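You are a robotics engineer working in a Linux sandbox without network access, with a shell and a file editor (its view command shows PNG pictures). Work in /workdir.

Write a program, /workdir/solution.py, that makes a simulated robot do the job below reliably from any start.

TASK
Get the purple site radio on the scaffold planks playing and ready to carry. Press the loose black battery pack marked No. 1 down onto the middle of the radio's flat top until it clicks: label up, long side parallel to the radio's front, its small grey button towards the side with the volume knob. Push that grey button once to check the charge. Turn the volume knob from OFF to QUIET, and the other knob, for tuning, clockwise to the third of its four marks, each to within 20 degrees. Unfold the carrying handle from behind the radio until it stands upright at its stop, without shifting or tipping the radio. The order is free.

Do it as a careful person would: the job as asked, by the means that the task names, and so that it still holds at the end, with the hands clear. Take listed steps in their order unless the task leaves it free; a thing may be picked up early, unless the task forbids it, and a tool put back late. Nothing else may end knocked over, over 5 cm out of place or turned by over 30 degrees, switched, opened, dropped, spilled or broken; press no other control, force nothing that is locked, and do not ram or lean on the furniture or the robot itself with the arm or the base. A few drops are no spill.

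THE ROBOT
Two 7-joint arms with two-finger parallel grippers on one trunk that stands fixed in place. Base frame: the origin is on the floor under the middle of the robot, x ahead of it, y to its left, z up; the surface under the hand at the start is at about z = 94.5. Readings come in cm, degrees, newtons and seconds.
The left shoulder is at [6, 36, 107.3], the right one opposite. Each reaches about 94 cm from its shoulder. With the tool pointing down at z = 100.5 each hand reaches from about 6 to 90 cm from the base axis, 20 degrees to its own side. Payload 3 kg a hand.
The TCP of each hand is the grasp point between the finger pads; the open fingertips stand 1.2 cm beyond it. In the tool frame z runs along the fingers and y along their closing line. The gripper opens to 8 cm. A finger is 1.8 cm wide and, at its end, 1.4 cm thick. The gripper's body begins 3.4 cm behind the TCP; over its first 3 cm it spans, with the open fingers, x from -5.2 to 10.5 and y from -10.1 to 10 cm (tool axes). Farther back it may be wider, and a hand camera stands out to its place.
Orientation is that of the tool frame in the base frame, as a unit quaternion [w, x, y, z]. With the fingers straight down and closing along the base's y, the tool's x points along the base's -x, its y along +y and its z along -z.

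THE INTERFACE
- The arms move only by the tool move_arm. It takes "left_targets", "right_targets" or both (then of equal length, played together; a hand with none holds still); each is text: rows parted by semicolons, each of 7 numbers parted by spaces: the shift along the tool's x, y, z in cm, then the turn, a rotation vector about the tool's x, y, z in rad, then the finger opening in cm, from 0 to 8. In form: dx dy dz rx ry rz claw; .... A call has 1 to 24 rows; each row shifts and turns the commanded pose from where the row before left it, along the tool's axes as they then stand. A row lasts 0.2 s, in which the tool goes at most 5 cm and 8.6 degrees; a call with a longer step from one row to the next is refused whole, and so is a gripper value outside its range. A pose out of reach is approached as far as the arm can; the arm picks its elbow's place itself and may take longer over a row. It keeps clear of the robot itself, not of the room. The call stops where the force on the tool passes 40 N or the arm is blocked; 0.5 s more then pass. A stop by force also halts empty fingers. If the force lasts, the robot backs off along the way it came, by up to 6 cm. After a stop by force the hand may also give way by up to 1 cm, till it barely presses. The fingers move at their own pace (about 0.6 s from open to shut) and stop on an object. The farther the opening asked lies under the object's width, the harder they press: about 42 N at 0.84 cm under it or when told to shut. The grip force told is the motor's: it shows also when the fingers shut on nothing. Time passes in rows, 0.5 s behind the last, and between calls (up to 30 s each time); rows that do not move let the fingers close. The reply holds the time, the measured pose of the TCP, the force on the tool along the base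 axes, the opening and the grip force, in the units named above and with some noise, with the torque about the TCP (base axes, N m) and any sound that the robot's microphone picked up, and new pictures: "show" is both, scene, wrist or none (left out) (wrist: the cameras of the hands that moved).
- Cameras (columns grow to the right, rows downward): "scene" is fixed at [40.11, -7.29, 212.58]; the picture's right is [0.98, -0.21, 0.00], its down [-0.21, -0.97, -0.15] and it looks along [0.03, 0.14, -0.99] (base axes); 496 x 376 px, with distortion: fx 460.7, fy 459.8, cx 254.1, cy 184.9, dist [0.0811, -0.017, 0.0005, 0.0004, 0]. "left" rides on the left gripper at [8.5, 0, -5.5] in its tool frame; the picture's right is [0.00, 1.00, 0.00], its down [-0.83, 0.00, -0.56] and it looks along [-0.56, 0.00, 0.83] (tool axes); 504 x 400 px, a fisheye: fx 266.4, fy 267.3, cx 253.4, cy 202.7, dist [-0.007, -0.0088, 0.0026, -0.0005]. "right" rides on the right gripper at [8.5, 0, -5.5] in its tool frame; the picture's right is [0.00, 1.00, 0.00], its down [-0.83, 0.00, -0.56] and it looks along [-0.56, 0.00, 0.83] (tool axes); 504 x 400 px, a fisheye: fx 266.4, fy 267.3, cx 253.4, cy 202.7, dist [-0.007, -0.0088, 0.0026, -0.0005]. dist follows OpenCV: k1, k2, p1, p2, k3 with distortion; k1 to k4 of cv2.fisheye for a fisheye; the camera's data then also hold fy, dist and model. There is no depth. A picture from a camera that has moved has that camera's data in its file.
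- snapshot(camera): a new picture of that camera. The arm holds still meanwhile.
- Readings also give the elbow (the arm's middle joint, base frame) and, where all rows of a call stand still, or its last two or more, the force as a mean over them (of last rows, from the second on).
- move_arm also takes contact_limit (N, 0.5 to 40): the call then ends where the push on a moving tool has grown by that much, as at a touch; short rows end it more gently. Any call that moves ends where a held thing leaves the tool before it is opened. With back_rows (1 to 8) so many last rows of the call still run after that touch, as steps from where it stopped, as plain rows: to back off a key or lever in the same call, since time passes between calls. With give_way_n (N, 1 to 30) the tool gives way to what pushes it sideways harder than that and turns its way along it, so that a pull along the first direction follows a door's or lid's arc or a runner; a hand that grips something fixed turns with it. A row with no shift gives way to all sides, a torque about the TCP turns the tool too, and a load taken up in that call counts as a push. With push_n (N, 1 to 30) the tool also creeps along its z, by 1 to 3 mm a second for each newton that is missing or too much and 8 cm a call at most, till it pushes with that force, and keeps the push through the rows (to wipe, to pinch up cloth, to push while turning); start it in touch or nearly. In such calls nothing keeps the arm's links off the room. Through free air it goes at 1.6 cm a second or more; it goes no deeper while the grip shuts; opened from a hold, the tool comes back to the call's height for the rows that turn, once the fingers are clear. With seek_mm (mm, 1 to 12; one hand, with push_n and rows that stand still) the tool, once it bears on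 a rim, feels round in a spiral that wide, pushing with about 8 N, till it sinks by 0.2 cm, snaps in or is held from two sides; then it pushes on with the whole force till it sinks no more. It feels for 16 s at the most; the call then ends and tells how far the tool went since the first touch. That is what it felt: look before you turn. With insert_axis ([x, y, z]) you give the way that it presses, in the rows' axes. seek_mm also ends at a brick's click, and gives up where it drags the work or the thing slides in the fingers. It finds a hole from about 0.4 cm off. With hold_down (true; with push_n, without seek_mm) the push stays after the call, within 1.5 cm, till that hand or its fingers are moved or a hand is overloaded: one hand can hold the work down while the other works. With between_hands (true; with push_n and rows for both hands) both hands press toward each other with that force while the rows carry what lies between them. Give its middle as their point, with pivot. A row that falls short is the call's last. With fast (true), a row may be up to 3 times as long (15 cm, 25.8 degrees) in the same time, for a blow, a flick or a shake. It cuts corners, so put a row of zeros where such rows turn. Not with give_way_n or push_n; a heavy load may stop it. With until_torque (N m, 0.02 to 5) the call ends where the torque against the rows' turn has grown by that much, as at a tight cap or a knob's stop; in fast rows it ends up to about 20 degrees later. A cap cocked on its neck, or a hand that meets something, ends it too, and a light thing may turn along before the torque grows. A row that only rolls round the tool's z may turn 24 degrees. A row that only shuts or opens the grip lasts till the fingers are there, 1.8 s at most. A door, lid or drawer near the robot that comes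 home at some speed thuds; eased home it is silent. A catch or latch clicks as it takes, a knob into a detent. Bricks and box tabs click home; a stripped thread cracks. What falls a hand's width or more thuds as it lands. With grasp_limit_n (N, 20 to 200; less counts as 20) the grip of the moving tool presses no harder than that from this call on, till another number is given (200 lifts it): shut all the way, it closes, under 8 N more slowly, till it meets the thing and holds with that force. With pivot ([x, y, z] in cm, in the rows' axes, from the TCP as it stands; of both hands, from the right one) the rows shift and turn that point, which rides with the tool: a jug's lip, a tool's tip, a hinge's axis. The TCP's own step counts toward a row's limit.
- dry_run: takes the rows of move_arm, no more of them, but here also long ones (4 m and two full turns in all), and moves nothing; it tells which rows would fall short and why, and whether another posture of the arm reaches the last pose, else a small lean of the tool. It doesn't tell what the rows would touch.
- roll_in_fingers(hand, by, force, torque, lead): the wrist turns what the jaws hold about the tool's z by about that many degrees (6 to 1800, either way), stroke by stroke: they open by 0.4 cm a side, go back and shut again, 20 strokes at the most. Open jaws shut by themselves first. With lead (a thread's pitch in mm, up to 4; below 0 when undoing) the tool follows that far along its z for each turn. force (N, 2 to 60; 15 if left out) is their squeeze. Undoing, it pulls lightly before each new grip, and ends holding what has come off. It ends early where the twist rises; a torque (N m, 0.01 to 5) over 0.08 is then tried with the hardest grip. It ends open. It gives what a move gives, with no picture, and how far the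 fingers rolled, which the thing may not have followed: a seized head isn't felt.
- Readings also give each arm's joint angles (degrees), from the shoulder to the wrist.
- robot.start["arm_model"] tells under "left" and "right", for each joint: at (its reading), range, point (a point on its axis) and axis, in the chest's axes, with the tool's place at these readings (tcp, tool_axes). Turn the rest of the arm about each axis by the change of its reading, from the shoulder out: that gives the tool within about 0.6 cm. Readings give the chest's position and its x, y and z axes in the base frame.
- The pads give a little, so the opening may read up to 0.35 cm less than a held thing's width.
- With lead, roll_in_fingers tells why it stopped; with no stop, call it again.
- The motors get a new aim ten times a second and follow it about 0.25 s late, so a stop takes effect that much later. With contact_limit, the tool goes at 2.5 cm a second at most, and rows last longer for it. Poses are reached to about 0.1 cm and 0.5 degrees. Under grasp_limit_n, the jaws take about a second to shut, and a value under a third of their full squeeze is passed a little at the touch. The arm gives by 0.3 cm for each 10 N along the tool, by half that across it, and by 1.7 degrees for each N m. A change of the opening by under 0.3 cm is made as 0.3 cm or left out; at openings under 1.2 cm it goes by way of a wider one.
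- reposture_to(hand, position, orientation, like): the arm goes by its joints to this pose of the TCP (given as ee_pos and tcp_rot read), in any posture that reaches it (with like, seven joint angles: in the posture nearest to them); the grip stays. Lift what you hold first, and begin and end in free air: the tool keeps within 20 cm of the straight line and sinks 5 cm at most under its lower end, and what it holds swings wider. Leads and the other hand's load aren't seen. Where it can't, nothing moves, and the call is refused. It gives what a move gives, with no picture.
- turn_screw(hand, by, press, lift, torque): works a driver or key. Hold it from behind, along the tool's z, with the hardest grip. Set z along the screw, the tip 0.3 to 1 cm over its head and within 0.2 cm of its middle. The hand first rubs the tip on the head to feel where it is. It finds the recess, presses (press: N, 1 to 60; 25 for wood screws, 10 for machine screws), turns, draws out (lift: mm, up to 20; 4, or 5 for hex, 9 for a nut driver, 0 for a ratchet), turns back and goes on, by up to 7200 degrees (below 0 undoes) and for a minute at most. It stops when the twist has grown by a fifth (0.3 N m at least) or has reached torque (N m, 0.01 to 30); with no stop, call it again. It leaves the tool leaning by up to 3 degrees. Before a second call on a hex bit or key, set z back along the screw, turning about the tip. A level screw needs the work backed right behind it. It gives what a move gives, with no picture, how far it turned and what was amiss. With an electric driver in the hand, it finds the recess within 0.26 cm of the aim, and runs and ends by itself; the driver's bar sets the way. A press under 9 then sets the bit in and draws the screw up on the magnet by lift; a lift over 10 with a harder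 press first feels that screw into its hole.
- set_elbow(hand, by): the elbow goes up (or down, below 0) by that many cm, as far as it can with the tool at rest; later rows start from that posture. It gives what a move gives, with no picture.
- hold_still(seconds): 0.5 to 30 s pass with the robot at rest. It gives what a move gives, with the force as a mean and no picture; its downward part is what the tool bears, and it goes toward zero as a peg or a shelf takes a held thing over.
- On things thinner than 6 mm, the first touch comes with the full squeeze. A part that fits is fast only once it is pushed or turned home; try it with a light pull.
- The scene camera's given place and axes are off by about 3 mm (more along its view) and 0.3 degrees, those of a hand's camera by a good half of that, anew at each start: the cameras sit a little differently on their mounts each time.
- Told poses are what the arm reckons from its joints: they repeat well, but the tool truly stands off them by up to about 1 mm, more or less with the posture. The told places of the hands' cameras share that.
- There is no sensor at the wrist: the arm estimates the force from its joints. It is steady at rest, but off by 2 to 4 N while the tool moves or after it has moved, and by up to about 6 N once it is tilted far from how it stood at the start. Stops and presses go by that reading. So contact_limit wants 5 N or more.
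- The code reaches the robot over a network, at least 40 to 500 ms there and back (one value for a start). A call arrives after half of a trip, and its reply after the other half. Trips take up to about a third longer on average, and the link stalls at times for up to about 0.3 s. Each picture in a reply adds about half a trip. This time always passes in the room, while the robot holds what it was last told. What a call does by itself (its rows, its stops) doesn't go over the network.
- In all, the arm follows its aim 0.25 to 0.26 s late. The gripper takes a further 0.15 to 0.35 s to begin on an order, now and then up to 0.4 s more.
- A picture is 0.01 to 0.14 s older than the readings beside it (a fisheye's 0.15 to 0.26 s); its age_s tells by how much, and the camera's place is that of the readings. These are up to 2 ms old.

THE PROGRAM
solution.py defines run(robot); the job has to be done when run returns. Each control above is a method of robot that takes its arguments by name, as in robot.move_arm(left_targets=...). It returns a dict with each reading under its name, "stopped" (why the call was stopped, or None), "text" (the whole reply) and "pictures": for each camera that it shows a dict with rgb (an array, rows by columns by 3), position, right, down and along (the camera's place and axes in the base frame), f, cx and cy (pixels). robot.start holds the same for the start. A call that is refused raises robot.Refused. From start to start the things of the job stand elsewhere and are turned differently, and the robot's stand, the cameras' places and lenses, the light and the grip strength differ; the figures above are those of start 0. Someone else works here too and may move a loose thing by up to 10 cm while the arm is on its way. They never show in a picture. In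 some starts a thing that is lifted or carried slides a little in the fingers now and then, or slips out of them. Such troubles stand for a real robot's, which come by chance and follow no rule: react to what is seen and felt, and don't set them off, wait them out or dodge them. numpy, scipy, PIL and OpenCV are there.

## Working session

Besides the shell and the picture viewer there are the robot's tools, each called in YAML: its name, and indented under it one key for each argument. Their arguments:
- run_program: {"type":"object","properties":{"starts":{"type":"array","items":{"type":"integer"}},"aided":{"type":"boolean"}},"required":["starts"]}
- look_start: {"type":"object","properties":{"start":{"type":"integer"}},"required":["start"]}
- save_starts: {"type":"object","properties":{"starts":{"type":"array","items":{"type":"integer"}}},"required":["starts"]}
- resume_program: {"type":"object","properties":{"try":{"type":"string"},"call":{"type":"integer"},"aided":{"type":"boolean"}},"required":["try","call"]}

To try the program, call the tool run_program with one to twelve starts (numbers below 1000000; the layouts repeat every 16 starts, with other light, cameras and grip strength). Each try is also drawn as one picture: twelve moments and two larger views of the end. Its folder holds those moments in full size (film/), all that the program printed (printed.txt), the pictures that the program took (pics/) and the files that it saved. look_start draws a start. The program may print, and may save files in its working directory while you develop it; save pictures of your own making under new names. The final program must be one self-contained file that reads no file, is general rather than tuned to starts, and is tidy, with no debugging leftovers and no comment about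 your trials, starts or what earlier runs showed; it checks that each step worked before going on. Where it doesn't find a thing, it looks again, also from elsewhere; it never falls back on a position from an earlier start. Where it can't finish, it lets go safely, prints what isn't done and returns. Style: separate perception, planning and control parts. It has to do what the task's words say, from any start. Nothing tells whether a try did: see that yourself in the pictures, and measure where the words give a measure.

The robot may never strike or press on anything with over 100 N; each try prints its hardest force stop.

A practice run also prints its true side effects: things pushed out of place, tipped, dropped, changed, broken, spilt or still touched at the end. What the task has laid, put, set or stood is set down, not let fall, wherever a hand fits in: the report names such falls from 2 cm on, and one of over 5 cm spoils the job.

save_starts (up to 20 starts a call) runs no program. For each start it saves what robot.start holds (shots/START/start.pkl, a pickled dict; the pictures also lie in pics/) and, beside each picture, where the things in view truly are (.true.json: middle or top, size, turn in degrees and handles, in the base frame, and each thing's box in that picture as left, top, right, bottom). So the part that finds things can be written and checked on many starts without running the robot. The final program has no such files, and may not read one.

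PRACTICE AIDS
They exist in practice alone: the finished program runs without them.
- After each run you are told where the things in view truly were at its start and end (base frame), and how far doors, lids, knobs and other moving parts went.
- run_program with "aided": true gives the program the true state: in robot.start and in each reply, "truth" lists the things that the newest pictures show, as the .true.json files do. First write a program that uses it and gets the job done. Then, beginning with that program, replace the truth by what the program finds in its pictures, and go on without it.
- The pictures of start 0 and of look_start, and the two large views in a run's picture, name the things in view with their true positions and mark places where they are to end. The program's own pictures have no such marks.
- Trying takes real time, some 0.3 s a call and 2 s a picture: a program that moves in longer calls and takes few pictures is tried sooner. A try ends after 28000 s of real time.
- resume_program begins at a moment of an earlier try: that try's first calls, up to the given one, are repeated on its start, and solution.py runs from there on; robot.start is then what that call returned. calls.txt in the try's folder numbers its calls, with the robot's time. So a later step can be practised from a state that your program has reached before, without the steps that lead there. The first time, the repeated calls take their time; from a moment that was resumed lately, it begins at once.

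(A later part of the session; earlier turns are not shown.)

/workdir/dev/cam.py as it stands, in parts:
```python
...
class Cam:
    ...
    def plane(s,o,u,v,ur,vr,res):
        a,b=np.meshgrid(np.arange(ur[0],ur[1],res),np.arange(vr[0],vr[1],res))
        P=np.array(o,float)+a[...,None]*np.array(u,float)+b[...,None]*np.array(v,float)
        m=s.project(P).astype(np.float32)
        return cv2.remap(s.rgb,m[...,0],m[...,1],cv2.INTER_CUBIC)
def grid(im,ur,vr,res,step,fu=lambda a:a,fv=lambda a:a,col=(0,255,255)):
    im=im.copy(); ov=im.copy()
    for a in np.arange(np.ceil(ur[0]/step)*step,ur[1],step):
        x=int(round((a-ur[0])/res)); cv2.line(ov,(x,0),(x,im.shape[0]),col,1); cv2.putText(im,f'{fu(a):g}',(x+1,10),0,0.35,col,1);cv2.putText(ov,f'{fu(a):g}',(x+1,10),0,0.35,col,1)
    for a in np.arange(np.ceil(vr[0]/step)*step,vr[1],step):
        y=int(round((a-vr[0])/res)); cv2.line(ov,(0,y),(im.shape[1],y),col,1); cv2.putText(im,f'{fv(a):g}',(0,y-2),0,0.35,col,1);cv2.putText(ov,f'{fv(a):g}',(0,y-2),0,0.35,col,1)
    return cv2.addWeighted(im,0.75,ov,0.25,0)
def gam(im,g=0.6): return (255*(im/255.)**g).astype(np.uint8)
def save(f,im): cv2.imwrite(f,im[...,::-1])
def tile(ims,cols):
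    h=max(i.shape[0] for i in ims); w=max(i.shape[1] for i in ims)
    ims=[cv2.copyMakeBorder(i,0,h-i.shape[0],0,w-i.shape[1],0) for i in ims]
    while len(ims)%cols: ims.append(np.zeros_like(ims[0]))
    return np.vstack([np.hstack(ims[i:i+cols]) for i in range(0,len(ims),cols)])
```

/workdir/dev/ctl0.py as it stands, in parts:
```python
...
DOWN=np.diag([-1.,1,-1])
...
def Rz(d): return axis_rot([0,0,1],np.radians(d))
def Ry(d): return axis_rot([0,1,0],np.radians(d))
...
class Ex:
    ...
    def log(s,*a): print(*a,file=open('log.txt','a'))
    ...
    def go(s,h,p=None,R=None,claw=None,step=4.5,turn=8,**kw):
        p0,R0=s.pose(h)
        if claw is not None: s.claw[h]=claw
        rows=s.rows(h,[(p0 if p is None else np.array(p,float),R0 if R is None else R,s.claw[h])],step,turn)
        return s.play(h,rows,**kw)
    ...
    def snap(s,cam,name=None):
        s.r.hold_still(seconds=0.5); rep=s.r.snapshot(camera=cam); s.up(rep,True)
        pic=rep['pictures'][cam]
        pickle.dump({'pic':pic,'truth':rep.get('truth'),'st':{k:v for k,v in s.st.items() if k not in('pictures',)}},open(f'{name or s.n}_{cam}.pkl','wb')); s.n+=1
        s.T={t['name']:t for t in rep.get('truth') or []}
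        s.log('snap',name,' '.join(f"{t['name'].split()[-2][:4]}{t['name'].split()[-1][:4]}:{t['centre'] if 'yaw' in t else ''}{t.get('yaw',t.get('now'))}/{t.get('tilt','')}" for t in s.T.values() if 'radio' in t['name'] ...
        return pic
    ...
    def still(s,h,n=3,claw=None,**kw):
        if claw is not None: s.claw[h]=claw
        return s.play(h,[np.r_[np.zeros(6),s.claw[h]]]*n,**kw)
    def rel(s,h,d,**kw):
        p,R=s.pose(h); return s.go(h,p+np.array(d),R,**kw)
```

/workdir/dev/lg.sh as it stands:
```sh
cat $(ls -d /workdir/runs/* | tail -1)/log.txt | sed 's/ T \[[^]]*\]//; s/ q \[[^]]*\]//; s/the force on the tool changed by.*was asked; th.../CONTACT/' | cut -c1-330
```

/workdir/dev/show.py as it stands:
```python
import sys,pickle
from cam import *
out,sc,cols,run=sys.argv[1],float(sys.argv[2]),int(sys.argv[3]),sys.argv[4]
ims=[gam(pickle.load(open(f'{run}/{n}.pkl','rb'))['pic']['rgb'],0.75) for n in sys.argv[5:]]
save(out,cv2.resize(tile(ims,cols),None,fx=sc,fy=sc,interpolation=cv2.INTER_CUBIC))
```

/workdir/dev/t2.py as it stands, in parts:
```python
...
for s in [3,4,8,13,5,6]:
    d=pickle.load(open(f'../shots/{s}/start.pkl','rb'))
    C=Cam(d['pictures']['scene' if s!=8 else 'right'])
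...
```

```bash
cd /workdir/dev; sed -i 's/s\/volu\[^ \]\* tuni\[^ \]\* carr\[^ \]\*\/\/; //' lg.sh; cat > lg2.sh <<'EOF'
sh /workdir/dev/lg.sh | sed 's/gaug[^ ]* volu[^ ]* tuni[^ ]* carr[^ ]*//' | cut -c1-${1:-170}
EOF
sh lg2.sh
```

```text
l 2  > 96.9 [57.84, 11.28, 130.1] F [-0.3, -1.3, 0.5] w 8.0 0.0  
l 1  > 97.7 [57.83, 11.29, 130.05] F [-0.1, -1.7, -0.5] w 8.0 0.0  
l 11 {'contact_limit': 8} > 100.4 [57.84, 11.23, 124.67] F [-0.7, -0.3, -0.4] w 8.0 0.1  
l 1  > 102.1 [57.85, 11.23, 124.68] F [-1.6, 0.9, -1.2] w 7.2 38.1  
l 1  > 102.8 [57.88, 11.24, 125.22] F [-0.7, -0.3, -6.3] w 7.2 38.4  
l 4  > 104.2 [55.73, 11.23, 127.73] F [-0.4, -0.4, -7.3] w 7.2 37.9  
snap p siteradi:[56.6, 11.3, 108.3]-90.0/0  battpack:[55.7, 11.3, 126.7]-90.0/0
l 1  > 106.1 [55.76, 11.27, 127.55] F [-0.4, -0.4, -6.5] w 7.2 38.0  
l 1  > 106.9 [55.79, 11.26, 127.2] F [-1.5, -1.3, -5.9] w 7.2 38.0  
l 1  > 107.7 [55.7, 11.3, 127.03] F [-0.6, -0.7, -6.1] w 7.2 38.3  
l 1  > 108.5 [55.76, 11.26, 126.68] F [-0.7, -0.4, -5.9] w 7.2 38.3  
l 1  > 109.2 [55.74, 11.26, 126.51] F [-0.7, -0.3, -5.1] w 7.2 37.8  
l 1  > 110.0 [55.78, 11.26, 126.28] F [-0.9, -0.3, -5.2] w 7.2 37.4  
l 1  > 110.8 [55.7, 11.3, 126.01] F [-0.5, -0.7, -5.6] w 7.2 37.7  
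l 1  > 111.5 [55.72, 11.29, 125.77] F [-0.7, -0.3, -7.1] w 7.2 38.0  
l 1  > 112.3 [55.74, 11.28, 125.47] F [-1.2, 0.8, -6.3] w 7.2 37.8  
l 1  > 113.0 [55.75, 11.28, 125.32] F [-0.1, 0.5, -5.8] w 7.2 37.9  
l 1  > 113.8 [55.73, 11.17, 125.0] F [-0.4, -0.5, -6.9] w 7.2 37.8  
l 1  > 114.6 [55.77, 11.19, 124.85] F [-0.8, -0.4, -5.3] w 7.2 37.7  
snap p siteradi:[56.6, 11.3, 108.3]-90.0/0  battpack:[55.7, 11.3, 123.8]-90.0/0
l 6  > 117.5 [55.79, 11.26, 127.77] F [-0.3, -0.4, -7.0] w 7.2 38.1  
####  -1.2 0 0
l 1  > 118.3 [55.44, 11.25, 127.46] F [0.1, 0.1, -5.9] w 7.2 38.0  
snap p siteradi:[56.6, 11.3, 108.3]-90.0/0  battpack:[55.4, 11.3, 126.4]-90.0/0
l 8  > 121.6 [55.39, 11.24, 124.83] F [-0.9, -0.4, 3.6] w 7.2 38.2  
snap p siteradi:[56.6, 11.3, 108.3]-90.0/0  battpack:[55.4, 11.3, 123.7]-90.0/0
l 6  > 124.6 [55.41, 11.25, 127.29] F [-0.1, -1.2, -6.6] w 7.2 37.8  
####  -1.5 0 0
l 1  > 125.4 [55.17, 11.21, 127.57] F [-0.5, -0.1, -7.2] w 7.2 37.8  
snap p siteradi:[56.6, 11.3, 108.3]-90.0/0  battpack:[55.1, 11.3, 126.5]-90.0/0
l 8  > 128.7 [55.09, 11.24, 124.67] F [-0.3, -0.9, -1.3] w 7.2 37.1  
snap p siteradi:[56.6, 11.3, 108.3]-90.0/0  battpack:[55.1, 11.3, 123.6]-90.0/0
l 6  > 131.7 [55.11, 11.23, 127.48] F [-0.3, 0.6, -6.1] w 7.2 37.9  
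####  -1.7 0 0
l 1  > 132.4 [54.98, 11.2, 127.47] F [-1.4, -0.3, -5.5] w 7.2 37.8  
snap p siteradi:[56.6, 11.3, 108.3]-90.0/0  battpack:[55.0, 11.3, 126.4]-90.0/0
l 8  > 135.8 [54.96, 11.25, 124.64] F [-0.2, 0.0, 0.0] w 7.2 37.8  
snap p siteradi:[56.6, 11.3, 108.3]-90.0/0  battpack:[54.9, 11.3, 123.6]-90.0/0
l 6  > 138.7 [54.97, 11.25, 127.28] F [-0.3, 0.0, -7.0] w 7.2 37.6  
####  -1.9 0 0
l 1  > 139.5 [54.78, 11.25, 127.52] F [-0.3, 0.4, -6.2] w 7.2 37.4  
snap p siteradi:[56.6, 11.3, 108.3]-90.0/0  battpack:[54.7, 11.3, 126.5]-90.0/0
l 8  > 142.9 [54.74, 11.3, 124.61] F [-1.2, -0.2, -1.6] w 7.2 38.1  
snap p siteradi:[56.6, 11.3, 108.3]-90.0/0  battpack:[54.8, 11.4, 123.6]-90.0/0
l 6  > 145.8 [54.79, 11.27, 127.43] F [-2.5, -0.2, -7.1] w 7.2 38.0  
####  -2.2 0 0
l 1  > 146.6 [54.45, 11.23, 127.5] F [-1.3, -0.7, -6.3] w 7.2 37.6  
snap p siteradi:[56.6, 11.3, 108.3]-90.0/0  battpack:[54.4, 11.3, 126.5]-90.0/0
l 8  > 150.0 [54.38, 11.28, 124.61] F [-1.1, 1.3, -1.5] w 7.2 38.0  
snap p siteradi:[56.6, 11.3, 108.3]-90.0/0  battpack:[54.4, 11.3, 123.6]-90.0/0
l 6  > 152.9 [54.45, 11.27, 127.34] F [0.0, -1.3, -5.9] w 7.2 38.2  
####  -0.7 0 0
l 2  > 153.9 [55.95, 11.19, 127.6] F [-0.4, -1.2, -6.2] w 7.2 37.9  
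snap p siteradi:[56.6, 11.3, 108.3]-90.0/0  battpack:[55.9, 11.3, 126.5]-90.0/0
l 8  > 157.2 [55.89, 11.28, 124.6] F [-0.9, 0.6, -3.5] w 7.2 37.5  
snap p siteradi:[56.6, 11.3, 108.3]-90.0/0  battpack:[55.9, 11.3, 123.6]-90.0/0
l 6  > 160.2 [55.89, 11.21, 127.4] F [0.1, -0.1, -7.3] w 7.2 38.2  
####  -0.5 0 0
l 1  > 161.0 [56.14, 11.27, 127.52] F [-1.3, -0.6, -6.9] w 7.2 37.7  
snap p siteradi:[56.6, 11.3, 108.3]-90.0/0  battpack:[56.1, 11.3, 126.5]-90.0/0
l 8  > 164.3 [56.13, 11.31, 124.59] F [0.2, 0.1, -2.9] w 7.2 37.9  
snap p siteradi:[56.6, 11.3, 108.3]-90.0/0  battpack:[56.1, 11.4, 123.6]-90.0/0
l 6  > 167.2 [56.18, 11.25, 127.42] F [-1.2, 0.6, -6.7] w 7.2 37.5  
####  -1.2 0.3 0
l 1  > 168.0 [55.5, 11.6, 127.46] F [0.8, -0.7, -6.2] w 7.2 38.0  
snap p siteradi:[56.6, 11.3, 108.3]-90.0/0  battpack:[55.4, 11.7, 126.5]-90.0/1
l 8  > 171.4 [55.43, 11.61, 124.58] F [-2.2, -0.3, -2.0] w 7.2 37.8  
snap p siteradi:[56.6, 11.3, 108.3]-90.0/0  battpack:[55.4, 11.7, 123.6]-90.0/0
l 6  > 174.3 [55.5, 11.56, 127.37] F [-0.7, 0.0, -6.7] w 7.2 37.8  
####  -1.2 0.5 0
l 1  > 175.1 [55.43, 11.72, 127.49] F [-1.2, 0.1, -5.9] w 7.2 37.8  
snap p siteradi:[56.6, 11.3, 108.3]-90.0/0  battpack:[55.4, 11.8, 126.5]-90.0/1
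l 8  > 178.4 [55.41, 11.77, 124.59] F [-2.0, 1.2, 6.1] w 7.2 37.9  
snap p siteradi:[56.6, 11.3, 108.3]-90.0/0  battpack:[55.4, 11.9, 123.6]-90.0/0
l 6  > 181.4 [55.43, 11.73, 127.37] F [0.7, 0.3, -7.7] w 7.2 38.0  
####  -1.2 0.7 0
l 1  > 182.2 [55.41, 11.97, 127.46] F [-0.4, -0.5, -6.8] w 7.2 38.5  
snap p siteradi:[56.6, 11.3, 108.3]-90.0/0  battpack:[55.4, 12.0, 126.5]-90.0/0
l 8  > 185.5 [55.4, 12.0, 124.6] F [-0.5, 0.4, -2.0] w 7.2 37.6  
snap p siteradi:[56.6, 11.3, 108.3]-90.0/0  battpack:[55.4, 12.1, 123.6]-90.0/0
l 6  > 188.4 [55.45, 11.98, 127.38] F [-1.3, -1.0, -6.9] w 7.2 37.8  
####  -1.2 -0.5 0
l 2  > 189.5 [55.4, 10.69, 127.51] F [-1.4, 1.1, -7.2] w 7.2 38.0  
snap p siteradi:[56.6, 11.3, 108.3]-90.0/0  battpack:[55.4, 10.8, 126.5]-90.0/0
l 8  > 192.8 [55.4, 10.73, 124.57] F [0.0, 1.8, -2.5] w 7.2 38.3  
snap p siteradi:[56.6, 11.3, 108.3]-90.0/0  battpack:[55.4, 10.8, 123.6]-90.0/0
l 6  > 195.8 [55.4, 10.73, 127.35] F [-1.2, -0.6, -6.0] w 7.2 38.0  
####  -1.2 -0.7 0
l 1  > 196.6 [55.47, 10.54, 127.56] F [-0.2, 1.0, -5.6] w 7.2 37.9  
snap p siteradi:[56.6, 11.3, 108.3]-90.0/0  battpack:[55.5, 10.6, 126.6]-90.0/1
l 8  > 199.9 [55.48, 10.59, 124.59] F [-2.4, 1.9, -1.0] w 7.2 37.5  
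snap p siteradi:[56.6, 11.3, 108.3]-90.0/0  battpack:[55.4, 10.7, 123.6]-90.0/0
l 6  > 202.9 [55.49, 10.57, 127.41] F [-1.0, -0.2, -6.8] w 7.2 37.8  
####  -1.2 0 4
l 1  > 203.6 [55.47, 11.18, 127.51] F [-1.7, 1.3, -6.9] w 7.2 37.8  
snap p siteradi:[56.6, 11.3, 108.3]-90.0/0  battpack:[55.4, 11.3, 126.5]-86.0/0
l 8  > 207.0 [55.42, 11.23, 124.73] F [-0.1, -0.2, 3.0] w 7.2 37.7  
snap p siteradi:[56.6, 11.3, 108.3]-90.0/0  battpack:[55.4, 11.3, 123.8]-86.0/0
l 6  > 209.9 [55.43, 11.17, 127.38] F [0.1, -0.5, -6.1] w 7.2 37.3  
####  -1.2 0 8
l 1  > 210.7 [55.46, 11.3, 127.52] F [-1.1, 0.3, -6.1] w 7.2 38.1  
snap p siteradi:[56.6, 11.3, 108.3]-90.0/0  battpack:[55.4, 11.4, 126.5]-82.0/0
l 8  > 214.1 [55.45, 11.29, 124.77] F [-0.6, -0.3, 2.7] w 7.2 37.7  
snap p siteradi:[56.6, 11.3, 108.3]-90.0/0  battpack:[55.4, 11.4, 123.8]-82.0/1
l 6  > 217.0 [55.46, 11.28, 127.41] F [-0.8, -0.2, -6.5] w 7.2 38.0  
####  -1.2 0 14
l 1  > 217.8 [55.45, 11.26, 127.53] F [0.3, -0.3, -7.5] w 7.2 38.0  
snap p siteradi:[56.6, 11.3, 108.3]-90.0/0  battpack:[55.4, 11.3, 126.5]-76.0/1
l 8  > 221.1 [55.37, 11.27, 124.75] F [-1.7, -1.0, 1.6] w 7.2 37.7  
snap p siteradi:[56.5, 11.3, 108.3]-90.0/0  battpack:[55.3, 11.3, 123.7]-76.0/0
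```

```bash
cd /workdir/dev; cat > e9.py <<'EOF'
def run(robot):
    E=Ex(robot)
    c=np.array([56.6,11.3,0]); R=Rz(-90)@DOWN
    E.go('left',[57.8,11.3,130],R,claw=8); E.still('left',1)
    E.go('left',[57.8,11.3,124.7],R,step=0.5,contact_limit=8); E.still('left',1,claw=0)
    E.rel('left',[0,0,0.8])
    E.log('### seek from 0.55 off')
    E.go('left',[c[0]-1.15,11.25+0.55,125.3],R,step=1); E.snap('left','p')
    r=E.still('left',5,push_n=30,seek_mm=8); E.snap('left','p')
    if 'snap' not in r['text']:
        E.rel('left',[0,0,2.5],step=0.5)
        E.go('left',[c[0]-1.15,11.25,125.3],R,step=1); E.snap('left','p')
        E.rel('left',[0,0,-1],step=0.2,contact_limit=6)
        for k in range(12):
            r=E.rel('left',[0,0,-0.15])
            if 'snap' in r['text']: break
        E.snap('left','p')
    E.still('left',1,claw=8); E.rel('left',[0,0,6],step=2); E.snap('left','seated')
    E.go('right',[35,-25,135])
    E.go('left',[c[0]+5,11.3,140],Ry(-28)@R,claw=5); E.snap('left','h0')
    H=Ry(-28)@R; z=H[:,2]
    piv=np.array([c[0]+7.4,11.3,118.8]); g=piv+[15.5,0,0]
    E.go('left',g-z*12+[0,0,3],H); E.snap('left','h1')
    E.go('left',g-z*5,H); E.snap('left','h2')
    E.go('left',g+z*0.3,H,step=0.5,contact_limit=8); E.snap('left','h3')
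    E.still('left',1,claw=0,grasp_limit_n=20); E.snap('left','h4')
    for a in range(5,91,5):
        t=np.radians(a)
        E.go('left',piv+15.5*np.array([np.cos(t),0,np.sin(t)])+z*0.3,H,step=0.7)
        if a%15==0: E.snap('left','h%d'%a)
    E.still('left',1,claw=5); E.snap('left','h91')
    E.rel('left',-z*7,step=1); E.snap('left','h92')
EOF
cat kin.py ctl0.py e9.py > ../solution.py; python -c "
exec(open('kin.py').read()+open('ctl0.py').read())
print(Ry(-28)@Rz(-90)@DOWN)"
```

```text
[[-0.    0.88  0.47]
 [ 1.    0.    0.  ]
 [-0.    0.47 -0.88]]
```

resume_program:
  try: "004_start5"
  call: 88
  aided: true

```text
start 5: the program ran to its end; ended at 168 s after 67 calls; force stops 0; side effects: none; picture: runs/019_start5/film.png
truly, at the start (base frame, cm): site radio middle [56.6, 11.3, 108.3], turned -90.0 degrees; battery gauge button middle [46.0, -8.0, 100.7], slid to -0.0 (shut 0.0, open 0.3); radio volume knob middle [48.5, 16.3, 108.0], turned to 0.0 degrees (shut 0.0, open 180.0); radio tuning knob middle [48.5, 6.3, 108.0], turned to 0.0 degrees (shut 0.0, open 210.0); radio carrying handle middle [76.2, 11.3, 118.8], turned to -0.0 degrees (shut 0.0, open 90.0)
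truly, at the end (base frame, cm): site radio middle [56.6, 11.3, 108.3], turned -90.0 degrees; battery gauge button middle [55.2, 13.3, 126.9], slid to -0.0 (shut 0.0, open 0.3); radio volume knob middle [48.5, 16.3, 107.8], turned to 0.0 degrees (shut 0.0, open 180.0); radio tuning knob middle [48.5, 6.3, 107.8], turned to 0.0 degrees (shut 0.0, open 210.0); radio carrying handle middle [63.6, 11.4, 131.1], turned to 90.0 degrees (shut 0.0, open 90.0); battery pack middle [55.2, 11.3, 123.6], turned -90.0 degrees
truly, parts that move: battery gauge button slides from 0 (shut) to 3 (open) mm: -0 at the start, -0 to -0 on the way, -0 at the end; radio volume knob turns from 0 (shut) to 180 (open) degrees: 0 at the start, 0 to 0 on the way, 0 at the end; radio tuning knob turns from 0 (shut) to 210 (open) degrees: 0 at the start, 0 to 0 on the way, 0 at the end; radio carrying handle turns from 0 (shut) to 90 (open) degrees: -0 at the start, -0 to 90 on the way, 90 at the end; bit case lid turns from 0 (shut) to 120 (open) degrees: -0 at the start, -0 to -0 on the way, -0 at the end
```

```bash
cd /workdir/dev; cat $(ls -d /workdir/runs/* | tail -1)/log.txt | sed 's/the force on the tool changed by.*was asked; th.../CONTACT/' | cut -c1-230
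```

```text
l 2  > 96.9 [57.84, 11.28, 130.1] F [-0.3, -1.3, 0.5] T [0.13, -0.1, -0.09] w 8.0 0.0 q [12, 6, 15, 77, -2, 97, -64]  
l 1  > 97.7 [57.83, 11.29, 130.05] F [-0.1, -1.7, -0.5] T [0.14, -0.1, -0.13] w 8.0 0.0 q [12, 6, 15, 77, -2, 97, -64]  
l 11 {'contact_limit': 8} > 100.4 [57.84, 11.23, 124.67] F [-0.7, -0.3, -0.4] T [0.01, -0.27, 0.0] w 8.0 0.1 q [12, 3, 14, 89, -1, 88, -64]  
l 1  > 102.1 [57.85, 11.23, 124.68] F [-1.6, 0.9, -1.2] T [-0.27, -0.55, 0.02] w 7.2 38.1 q [12, 3, 14, 89, -1, 88, -64]  
l 1  > 102.8 [57.88, 11.24, 125.22] F [-0.7, -0.3, -6.3] T [-0.08, -0.26, -0.06] w 7.2 38.4 q [12, 4, 14, 88, -1, 89, -64]  
### seek from 0.55 off
l 3  > 104.2 [55.43, 11.86, 125.51] F [-1.2, 0.0, -6.3] T [-0.12, -0.09, -0.05] w 7.2 37.9 q [12, -1, 14, 93, 0, 88, -64]  
snap p siteradi:[56.6, 11.3, 108.3]-90.0/0 gaugbutt:-0.0/ voluknob:0.0/ tuniknob:0.0/ carrhand:-0.0/ battpack:[55.4, 11.9, 124.4]-90.0/0
l 5 {'push_n': 30, 'seek_mm': 8} > 112.0 [55.12, 11.22, 124.66] F [-1.0, -1.2, -1.6] T [0.02, -0.38, 0.0] w 7.2 38.1 q [12, -2, 14, 95, 0, 86, -63] stopped in row 5 (left hand): it sank and bears again, or is held from two sides; 
snap p siteradi:[56.4, 11.3, 108.3]-90.0/1 gaugbutt:-0.0/ voluknob:0.0/ tuniknob:0.0/ carrhand:-0.0/ battpack:[55.1, 11.3, 123.6]-90.0/1
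l 1  > 114.3 [55.11, 11.22, 124.67] F [-1.1, -0.9, -0.2] T [0.03, -0.4, -0.03] w 8.0 0.1 q [12, -2, 14, 95, 0, 86, -63]  
l 4  > 116.5 [55.07, 11.26, 130.58] F [-0.3, 0.0, -0.1] T [0.11, -0.32, -0.1] w 8.0 0.2 q [12, 1, 15, 83, 0, 95, -63]  
snap seated siteradi:[56.4, 11.3, 108.3]-90.0/1 gaugbutt:-0.0/ voluknob:0.0/ tuniknob:0.0/ carrhand:-0.0/ battpack:[55.1, 11.3, 123.6]-90.0/1
r 1  > 118.4 [35.03, -24.95, 135.05] F [0.0, -1.2, 0.3] T [-0.03, -0.02, 0.07] w 8.0 0.2 q [28, -37, -4, 112, -2, 106, 24]  
l 4  > 119.8 [61.57, 11.31, 140.11] F [-0.9, 0.1, 0.1] T [-0.2, -0.2, -0.26] w 5.0 0.0 q [13, 0, 15, 79, -13, 76, -62]  
snap h0 siteradi:[56.4, 11.3, 108.3]-90.0/1 gaugbutt:-0.0/ voluknob:0.0/ tuniknob:0.0/ carrhand:-0.0/ battpack:[55.1, 11.3, 123.6]-90.0/1
l 4  > 122.5 [73.9, 11.28, 132.33] F [-0.1, -0.4, -2.3] T [0.12, -0.47, -0.02] w 5.0 0.0 q [12, 19, 14, 65, -16, 71, -64]  
snap h1 siteradi:[56.4, 11.3, 108.3]-90.0/1 gaugbutt:-0.0/ voluknob:0.0/ tuniknob:0.0/ carrhand:-0.0/ battpack:[55.1, 11.3, 123.6]-90.0/1
l 3  > 125.6 [77.07, 11.26, 123.18] F [-0.2, 0.1, -1.5] T [-0.25, -0.34, -0.15] w 5.0 0.0 q [11, 22, 13, 75, -18, 59, -62]  
snap h2 siteradi:[56.4, 11.3, 108.3]-90.0/1 gaugbutt:-0.0/ voluknob:0.0/ tuniknob:0.0/ carrhand:-0.0/ battpack:[55.1, 11.3, 123.6]-90.0/1
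l 11 {'contact_limit': 8} > 129.5 [79.56, 11.18, 119.29] F [-0.6, -0.3, -1.0] T [-0.07, -0.17, -0.06] w 5.0 0.1 q [11, 26, 12, 74, -19, 55, -61]  ['the left forearm leant on something, up to 22 N']
snap h3 siteradi:[56.5, 11.3, 108.3]-90.0/1 gaugbutt:-0.0/ voluknob:0.0/ tuniknob:0.0/ carrhand:-0.0/ battpack:[55.2, 11.3, 123.6]-90.0/1
l 1 {'grasp_limit_n': 20} > 133.1 [79.51, 11.14, 119.04] F [-9.5, 5.0, 1.1] T [-0.29, -0.28, -0.09] w 2.76 18.2 q [11, 27, 12, 73, -18, 55, -62]  ['the left forearm leant on something, up to 25 N']
snap h4 siteradi:[56.6, 11.3, 108.3]-90.0/0 gaugbutt:-0.0/ voluknob:0.0/ tuniknob:0.0/ carrhand:0.2/ battpack:[55.5, 11.3, 123.6]-90.0/0
l 2  > 135.3 [79.63, 11.17, 119.17] F [-6.2, -2.0, -3.3] T [-0.12, -0.62, -0.02] w 2.76 17.3 q [12, 27, 12, 73, -19, 56, -61]  ['the left forearm leant on something, up to 23 N']
l 3  > 137.1 [79.42, 11.2, 121.23] F [-3.8, -2.3, -5.3] T [-0.11, -0.35, -0.14] w 2.72 17.6 q [12, 27, 12, 70, -18, 58, -62]  
l 2  > 138.1 [79.17, 11.28, 122.44] F [-4.5, -3.2, -8.2] T [-0.18, -0.6, 0.0] w 2.7 17.2 q [12, 26, 12, 70, -18, 59, -63]  
snap h15 siteradi:[56.7, 11.3, 108.3]-90.0/0 gaugbutt:-0.0/ voluknob:0.0/ tuniknob:0.0/ carrhand:13.1/ battpack:[55.5, 11.3, 123.6]-90.0/0
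l 3  > 140.5 [78.68, 11.37, 123.74] F [-4.4, -2.8, -8.8] T [-0.19, -0.67, 0.07] w 2.74 18.7 q [12, 26, 13, 68, -18, 62, -63]  
l 3  > 141.7 [78.28, 11.38, 125.09] F [-4.6, -1.0, -9.3] T [-0.26, -0.7, 0.08] w 2.76 19.7 q [12, 25, 13, 67, -18, 63, -63]  
l 2  > 142.7 [77.61, 11.39, 126.17] F [-5.0, -1.4, -10.5] T [-0.4, -0.57, 0.14] w 2.78 20.2 q [12, 24, 13, 67, -17, 64, -63]  
snap h30 siteradi:[56.6, 11.3, 108.3]-90.0/1 gaugbutt:-0.0/ voluknob:0.0/ tuniknob:0.0/ carrhand:26.9/ battpack:[55.3, 11.3, 123.6]-89.0/1
l 3  > 145.0 [76.84, 11.37, 127.42] F [-4.5, 1.1, -10.0] T [-0.36, -0.43, -0.09] w 2.76 19.9 q [12, 23, 13, 67, -17, 65, -63]  
l 2  > 146.1 [76.02, 11.35, 128.54] F [-5.7, 0.9, -11.1] T [-0.31, -0.35, 0.15] w 2.72 18.5 q [12, 22, 13, 67, -17, 67, -64]  
l 2  > 147.1 [75.12, 11.32, 129.59] F [-4.2, 1.4, -9.4] T [-0.42, -0.45, 0.02] w 2.7 17.6 q [12, 20, 13, 68, -16, 67, -64]  
snap h45 siteradi:[56.6, 11.3, 108.3]-90.0/1 gaugbutt:-0.0/ voluknob:0.0/ tuniknob:0.0/ carrhand:42.3/ battpack:[55.2, 11.3, 123.6]-90.0/1
l 2  > 149.2 [74.14, 11.31, 130.59] F [-0.7, 2.2, -9.6] T [-0.27, -0.36, -0.11] w 2.72 18.7 q [12, 18, 13, 70, -17, 67, -63]  
l 2  > 150.2 [73.03, 11.29, 131.61] F [1.1, 0.7, -8.6] T [-0.33, -0.58, 0.07] w 2.76 19.7 q [12, 16, 14, 70, -16, 68, -63]  
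l 2  > 151.2 [71.92, 11.29, 132.4] F [5.9, 1.3, 0.4] T [-0.32, -0.61, -0.16] w 2.76 20.0 q [12, 14, 14, 72, -16, 68, -63]  
snap h60 siteradi:[56.6, 11.3, 108.3]-90.0/1 gaugbutt:-0.0/ voluknob:0.0/ tuniknob:0.0/ carrhand:57.1/ battpack:[55.2, 11.3, 123.6]-90.0/1
l 2  > 153.3 [70.68, 11.27, 133.19] F [10.4, 0.5, 10.9] T [-0.28, -0.46, -0.22] w 2.76 19.2 q [12, 12, 14, 74, -16, 69, -63]  
l 2  > 154.3 [69.31, 11.28, 133.86] F [13.1, -2.5, 21.9] T [-0.16, -0.38, 0.09] w 2.74 19.1 q [12, 10, 14, 76, -15, 69, -63]  
l 2  > 155.3 [68.13, 11.29, 133.87] F [12.2, 0.5, 27.8] T [-0.4, -0.4, 0.14] w 2.7 17.2 q [12, 7, 14, 79, -14, 68, -62]  
snap h75 siteradi:[56.6, 11.3, 108.3]-90.0/1 gaugbutt:-0.0/ voluknob:0.0/ tuniknob:0.0/ carrhand:73.1/ battpack:[55.2, 11.3, 123.6]-90.0/1
l 2  > 157.5 [66.67, 11.29, 134.07] F [10.3, -1.8, 29.1] T [-0.17, -0.42, 0.17] w 2.76 19.5 q [12, 5, 14, 82, -14, 69, -62]  
l 2  > 158.5 [65.36, 11.28, 134.01] F [5.9, -0.3, 29.1] T [-0.1, -0.38, 0.22] w 2.78 20.3 q [12, 3, 14, 84, -13, 68, -62]  
l 2  > 160.5 [64.45, 11.27, 132.69] F [8.9, -3.3, 2.0] T [-0.09, -0.12, 0.09] w 0.28 10.0 q [12, 1, 14, 88, -12, 67, -62] stopped in row 2 (left hand): the held thing left the tool; the commanded pose is now the  
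snap h90 siteradi:[56.6, 11.3, 108.3]-90.0/1 gaugbutt:-0.0/ voluknob:0.0/ tuniknob:0.0/ carrhand:90.0/ battpack:[55.2, 11.3, 123.6]-90.0/1
l 1  > 163.7 [64.45, 11.24, 132.69] F [-0.3, -1.3, -1.1] T [0.0, -0.3, -0.05] w 4.98 0.1 q [12, 1, 14, 88, -12, 67, -62]  
snap h91 siteradi:[56.6, 11.3, 108.3]-90.0/1 gaugbutt:-0.0/ voluknob:0.0/ tuniknob:0.0/ carrhand:90.0/ battpack:[55.2, 11.3, 123.6]-90.0/1
l 7  > 166.9 [61.06, 11.3, 138.67] F [0.8, -0.1, -1.4] T [-0.1, -0.17, -0.13] w 4.98 0.0 q [12, -2, 15, 82, -12, 76, -63]  
snap h92 siteradi:[56.6, 11.3, 108.3]-90.0/1 gaugbutt:-0.0/ voluknob:0.0/ tuniknob:0.0/ carrhand:90.0/ battpack:[55.2, 11.3, 123.6]-90.0/1
```

```bash
cd /workdir/dev; python show.py /tmp/a.png 0.9 3 ../runs/019_start5 seated_left h0_left h1_left h3_left h45_left h92_left; grep -o "stopped in row 5.*" ../runs/019_start5/log.txt; python - <<'EOF'
import pickle
d=pickle.load(open('/workdir/runs/019_start5/p_left.pkl','rb'))
print(d['st']['text'][-500:])
EOF
cat ../runs/019_start5/calls.txt | sed -n '95,99p' | cut -c1-400
```

```text
stopped in row 5 (left hand): it sank and bears again, or is held from two sides; the comm ['the left tool went since the first touch: [-0.27, -0.56, -0.02]', 'heard: snap']
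taken
95 105.2 s hold_still
96 105.3 s snapshot
97 112.0 s move_arm
98 113.0 s hold_still
99 113.1 s snapshot
```

View /tmp/a.png

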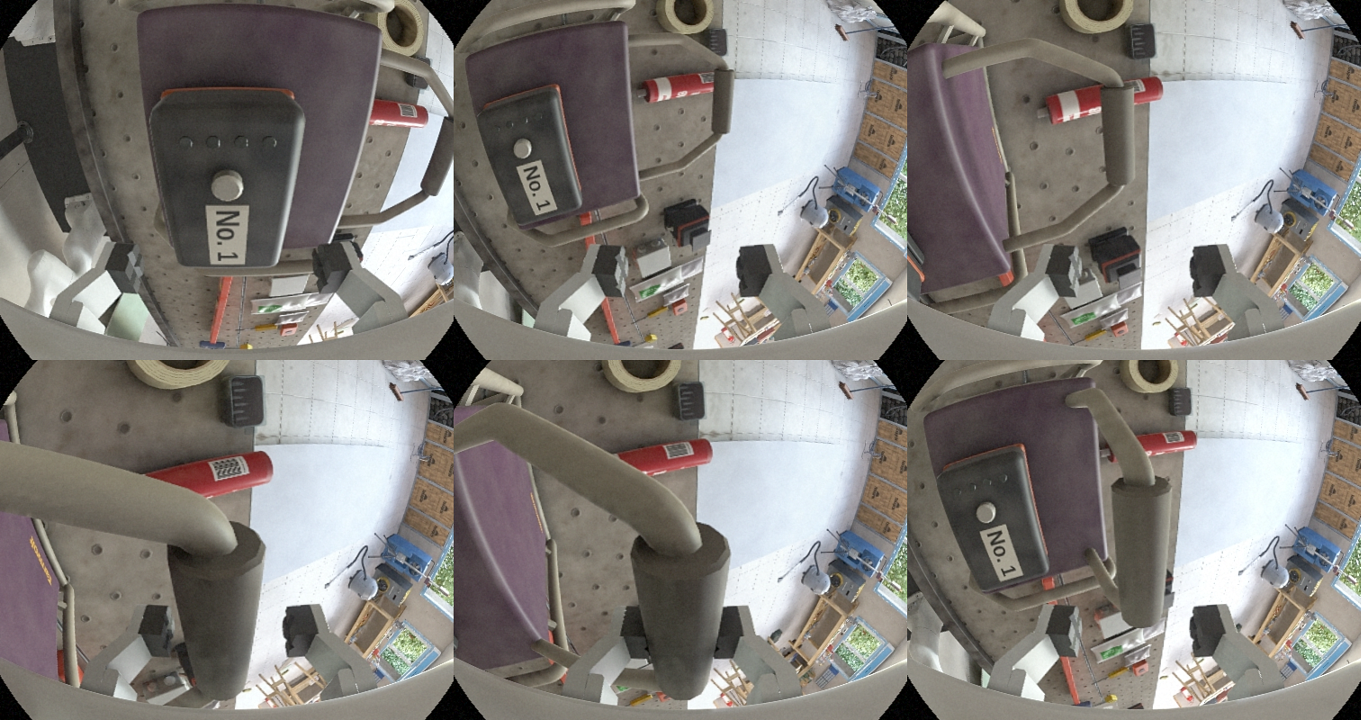

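View /workdir/runs/019_start5/film.png

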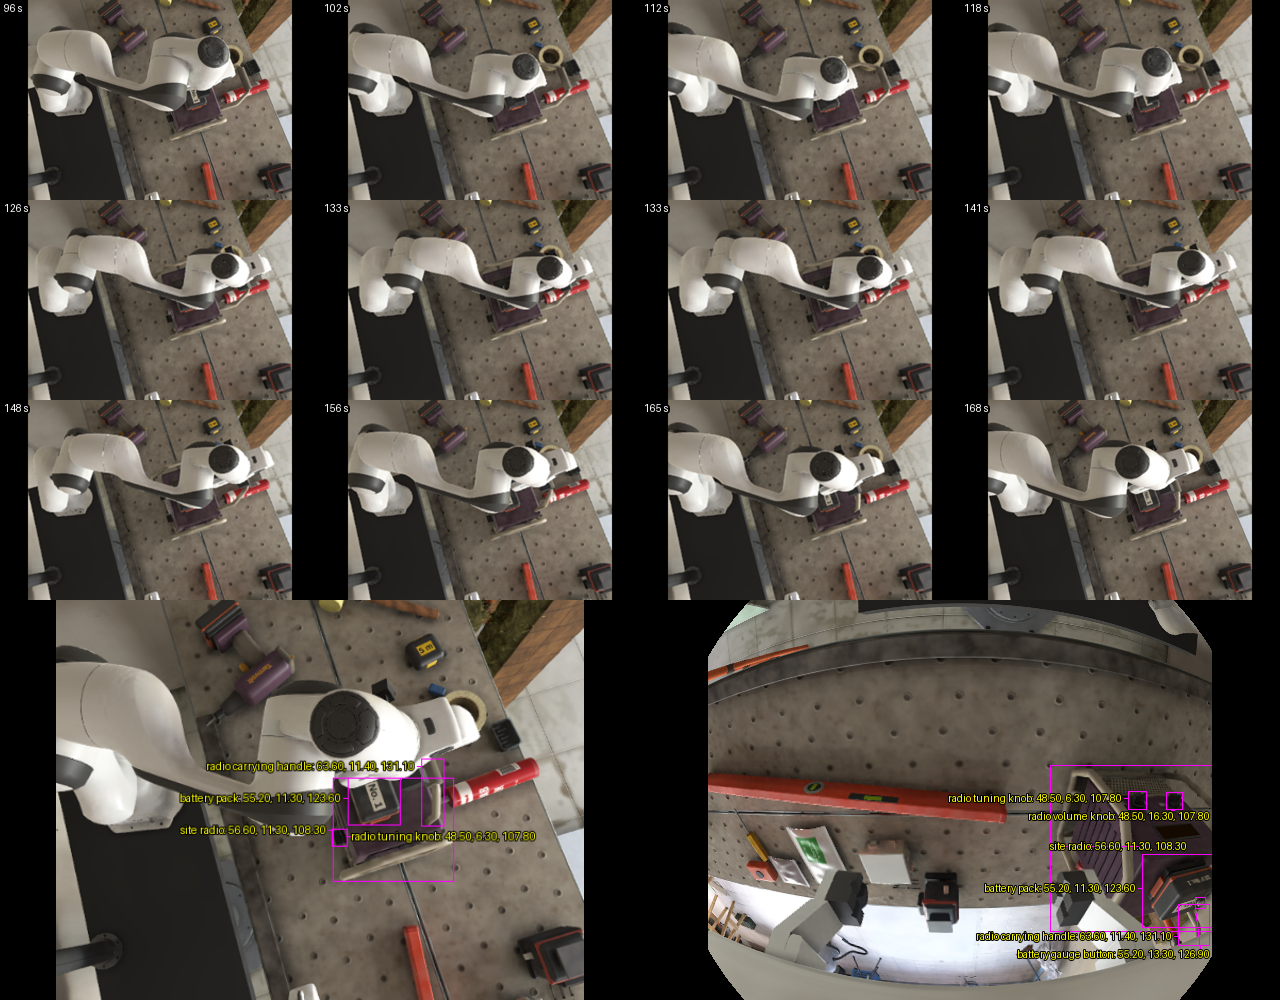

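```bash
cd /workdir/dev; cat > t6.py <<'EOF'
import pickle
from cam import *
def L(n): return pickle.load(open('../runs/'+n+'.pkl','rb'))
ims=[]
for n,z in [('019_start5/h0_left',118.8),('019_start5/h1_left',118.8),('003_start5/top0_left',120.7),('003_start5/top1_left',120.7),('003_start5/top2_left',120.7),('003_start5/top3_left',120.7)]:
    d=L(n); c=Cam(d['pic']); T={t['name']:t for t in d['truth']}; o=np.array(T['site radio']['centre']); o[2]=z
    print(n,c.pos,c.R[2])
    ur=(-14,27); vr=(-16,16)
    ims.append(grid(gam(c.plane(o,[1,0,0],[0,-1,0],ur,vr,0.07)),ur,vr,0.07,2,fv=lambda a:-a))
save('/tmp/a.png',tile(ims,2))
EOF
python t6.py
```

```text
019_start5/h0_left [ 59.    19.79 144.87] [ 0.3915 -0.5594 -0.7306]
019_start5/h1_left [ 71.32  19.79 137.13] [ 0.3852 -0.561  -0.7327]
003_start5/top0_left [ 48.12  11.33 140.39] [ 0.5611  0.0017 -0.8277]
003_start5/top1_left [ 56.62  19.8  140.42] [-0.0019 -0.5609 -0.8279]
003_start5/top2_left [ 56.53  16.26 133.29] [ 0.8615  0.004  -0.5077]
003_start5/top3_left [ 64.65  11.22 132.17] [ 0.8099  0.0027 -0.5866]
```

View /tmp/a.png

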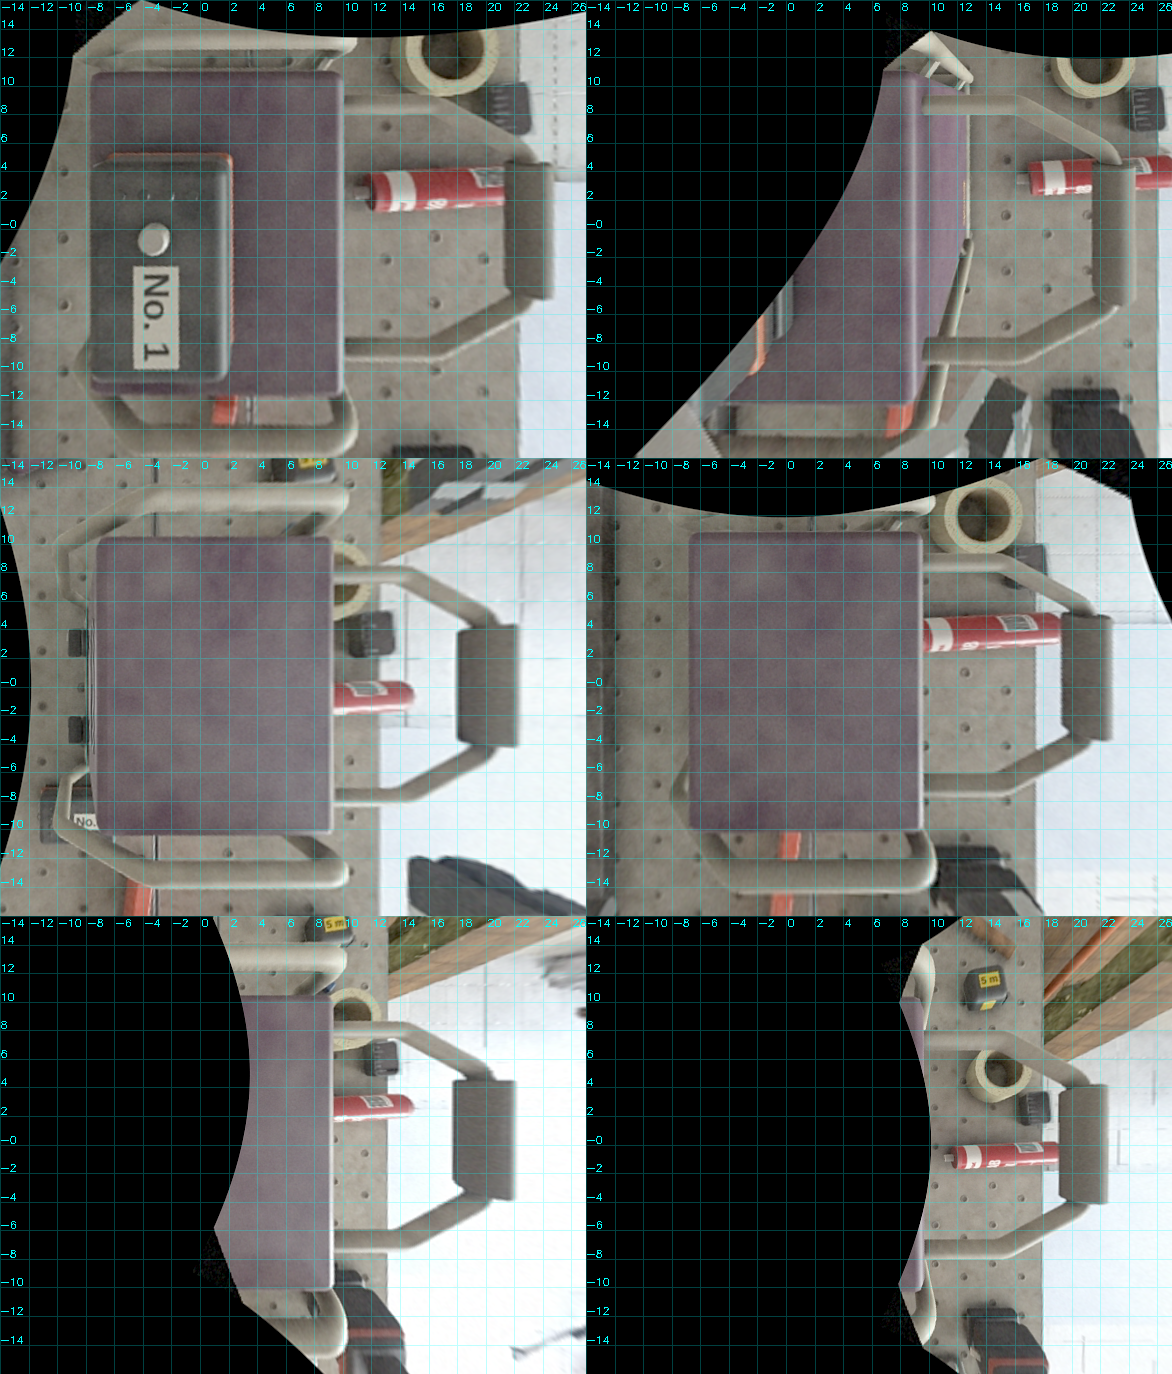

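```bash
cd /workdir/dev; cat > t7.py <<'EOF'
import pickle,json
from cam import *
ims=[]
for s in [0,1,3,4,5,6,7,8,9,10,11,12,13,14,15,2]:
    d=pickle.load(open(f'../shots/{s}/start.pkl','rb')); c=Cam(d['pictures']['scene'])
    ur=(20,100); vr=(-55,45); res=0.2
    im=grid(gam(c.plane([0,0,100],[1,0,0],[0,-1,0],ur,vr,res),0.7),ur,vr,res,10,fv=lambda a:-a)
    cv2.putText(im,str(s),(30,40),0,1,(255,255,0),2); ims.append(im)
    names={}
    for cam in('scene','left','right'):
        for t in json.load(open(f'../shots/{s}/pics/000_{cam}.true.json'))['things']:
            if 'foot_top_z' in t: names[t['name']]=(t['centre'],t['foot_top_z'][1],t['size'])
    print(s,'; '.join(f"{k} {v[0][0]:.0f},{v[0][1]:.0f} top{v[1]}" for k,v in names.items()))
save('/tmp/a.png',tile(ims[:8],4)); save('/tmp/b.png',tile(ims[8:],4))
EOF
python t7.py
```

```text
0 site radio 54,11 top122.3
1 site radio 52,16 top122.3
3 site radio 55,19 top122.3
4 site radio 57,1 top122.3
5 site radio 57,11 top122.3
6 site radio 51,8 top122.3
7 site radio 57,13 top122.3
8 site radio 47,-4 top122.3
9 site radio 53,11 top122.3
10 site radio 52,17 top122.3
11 site radio 57,12 top122.3
12 site radio 53,11 top122.3
13 site radio 62,16 top122.3
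14 site radio 57,9 top122.3
15 site radio 57,9 top122.3
2 site radio 52,16 top122.3
```

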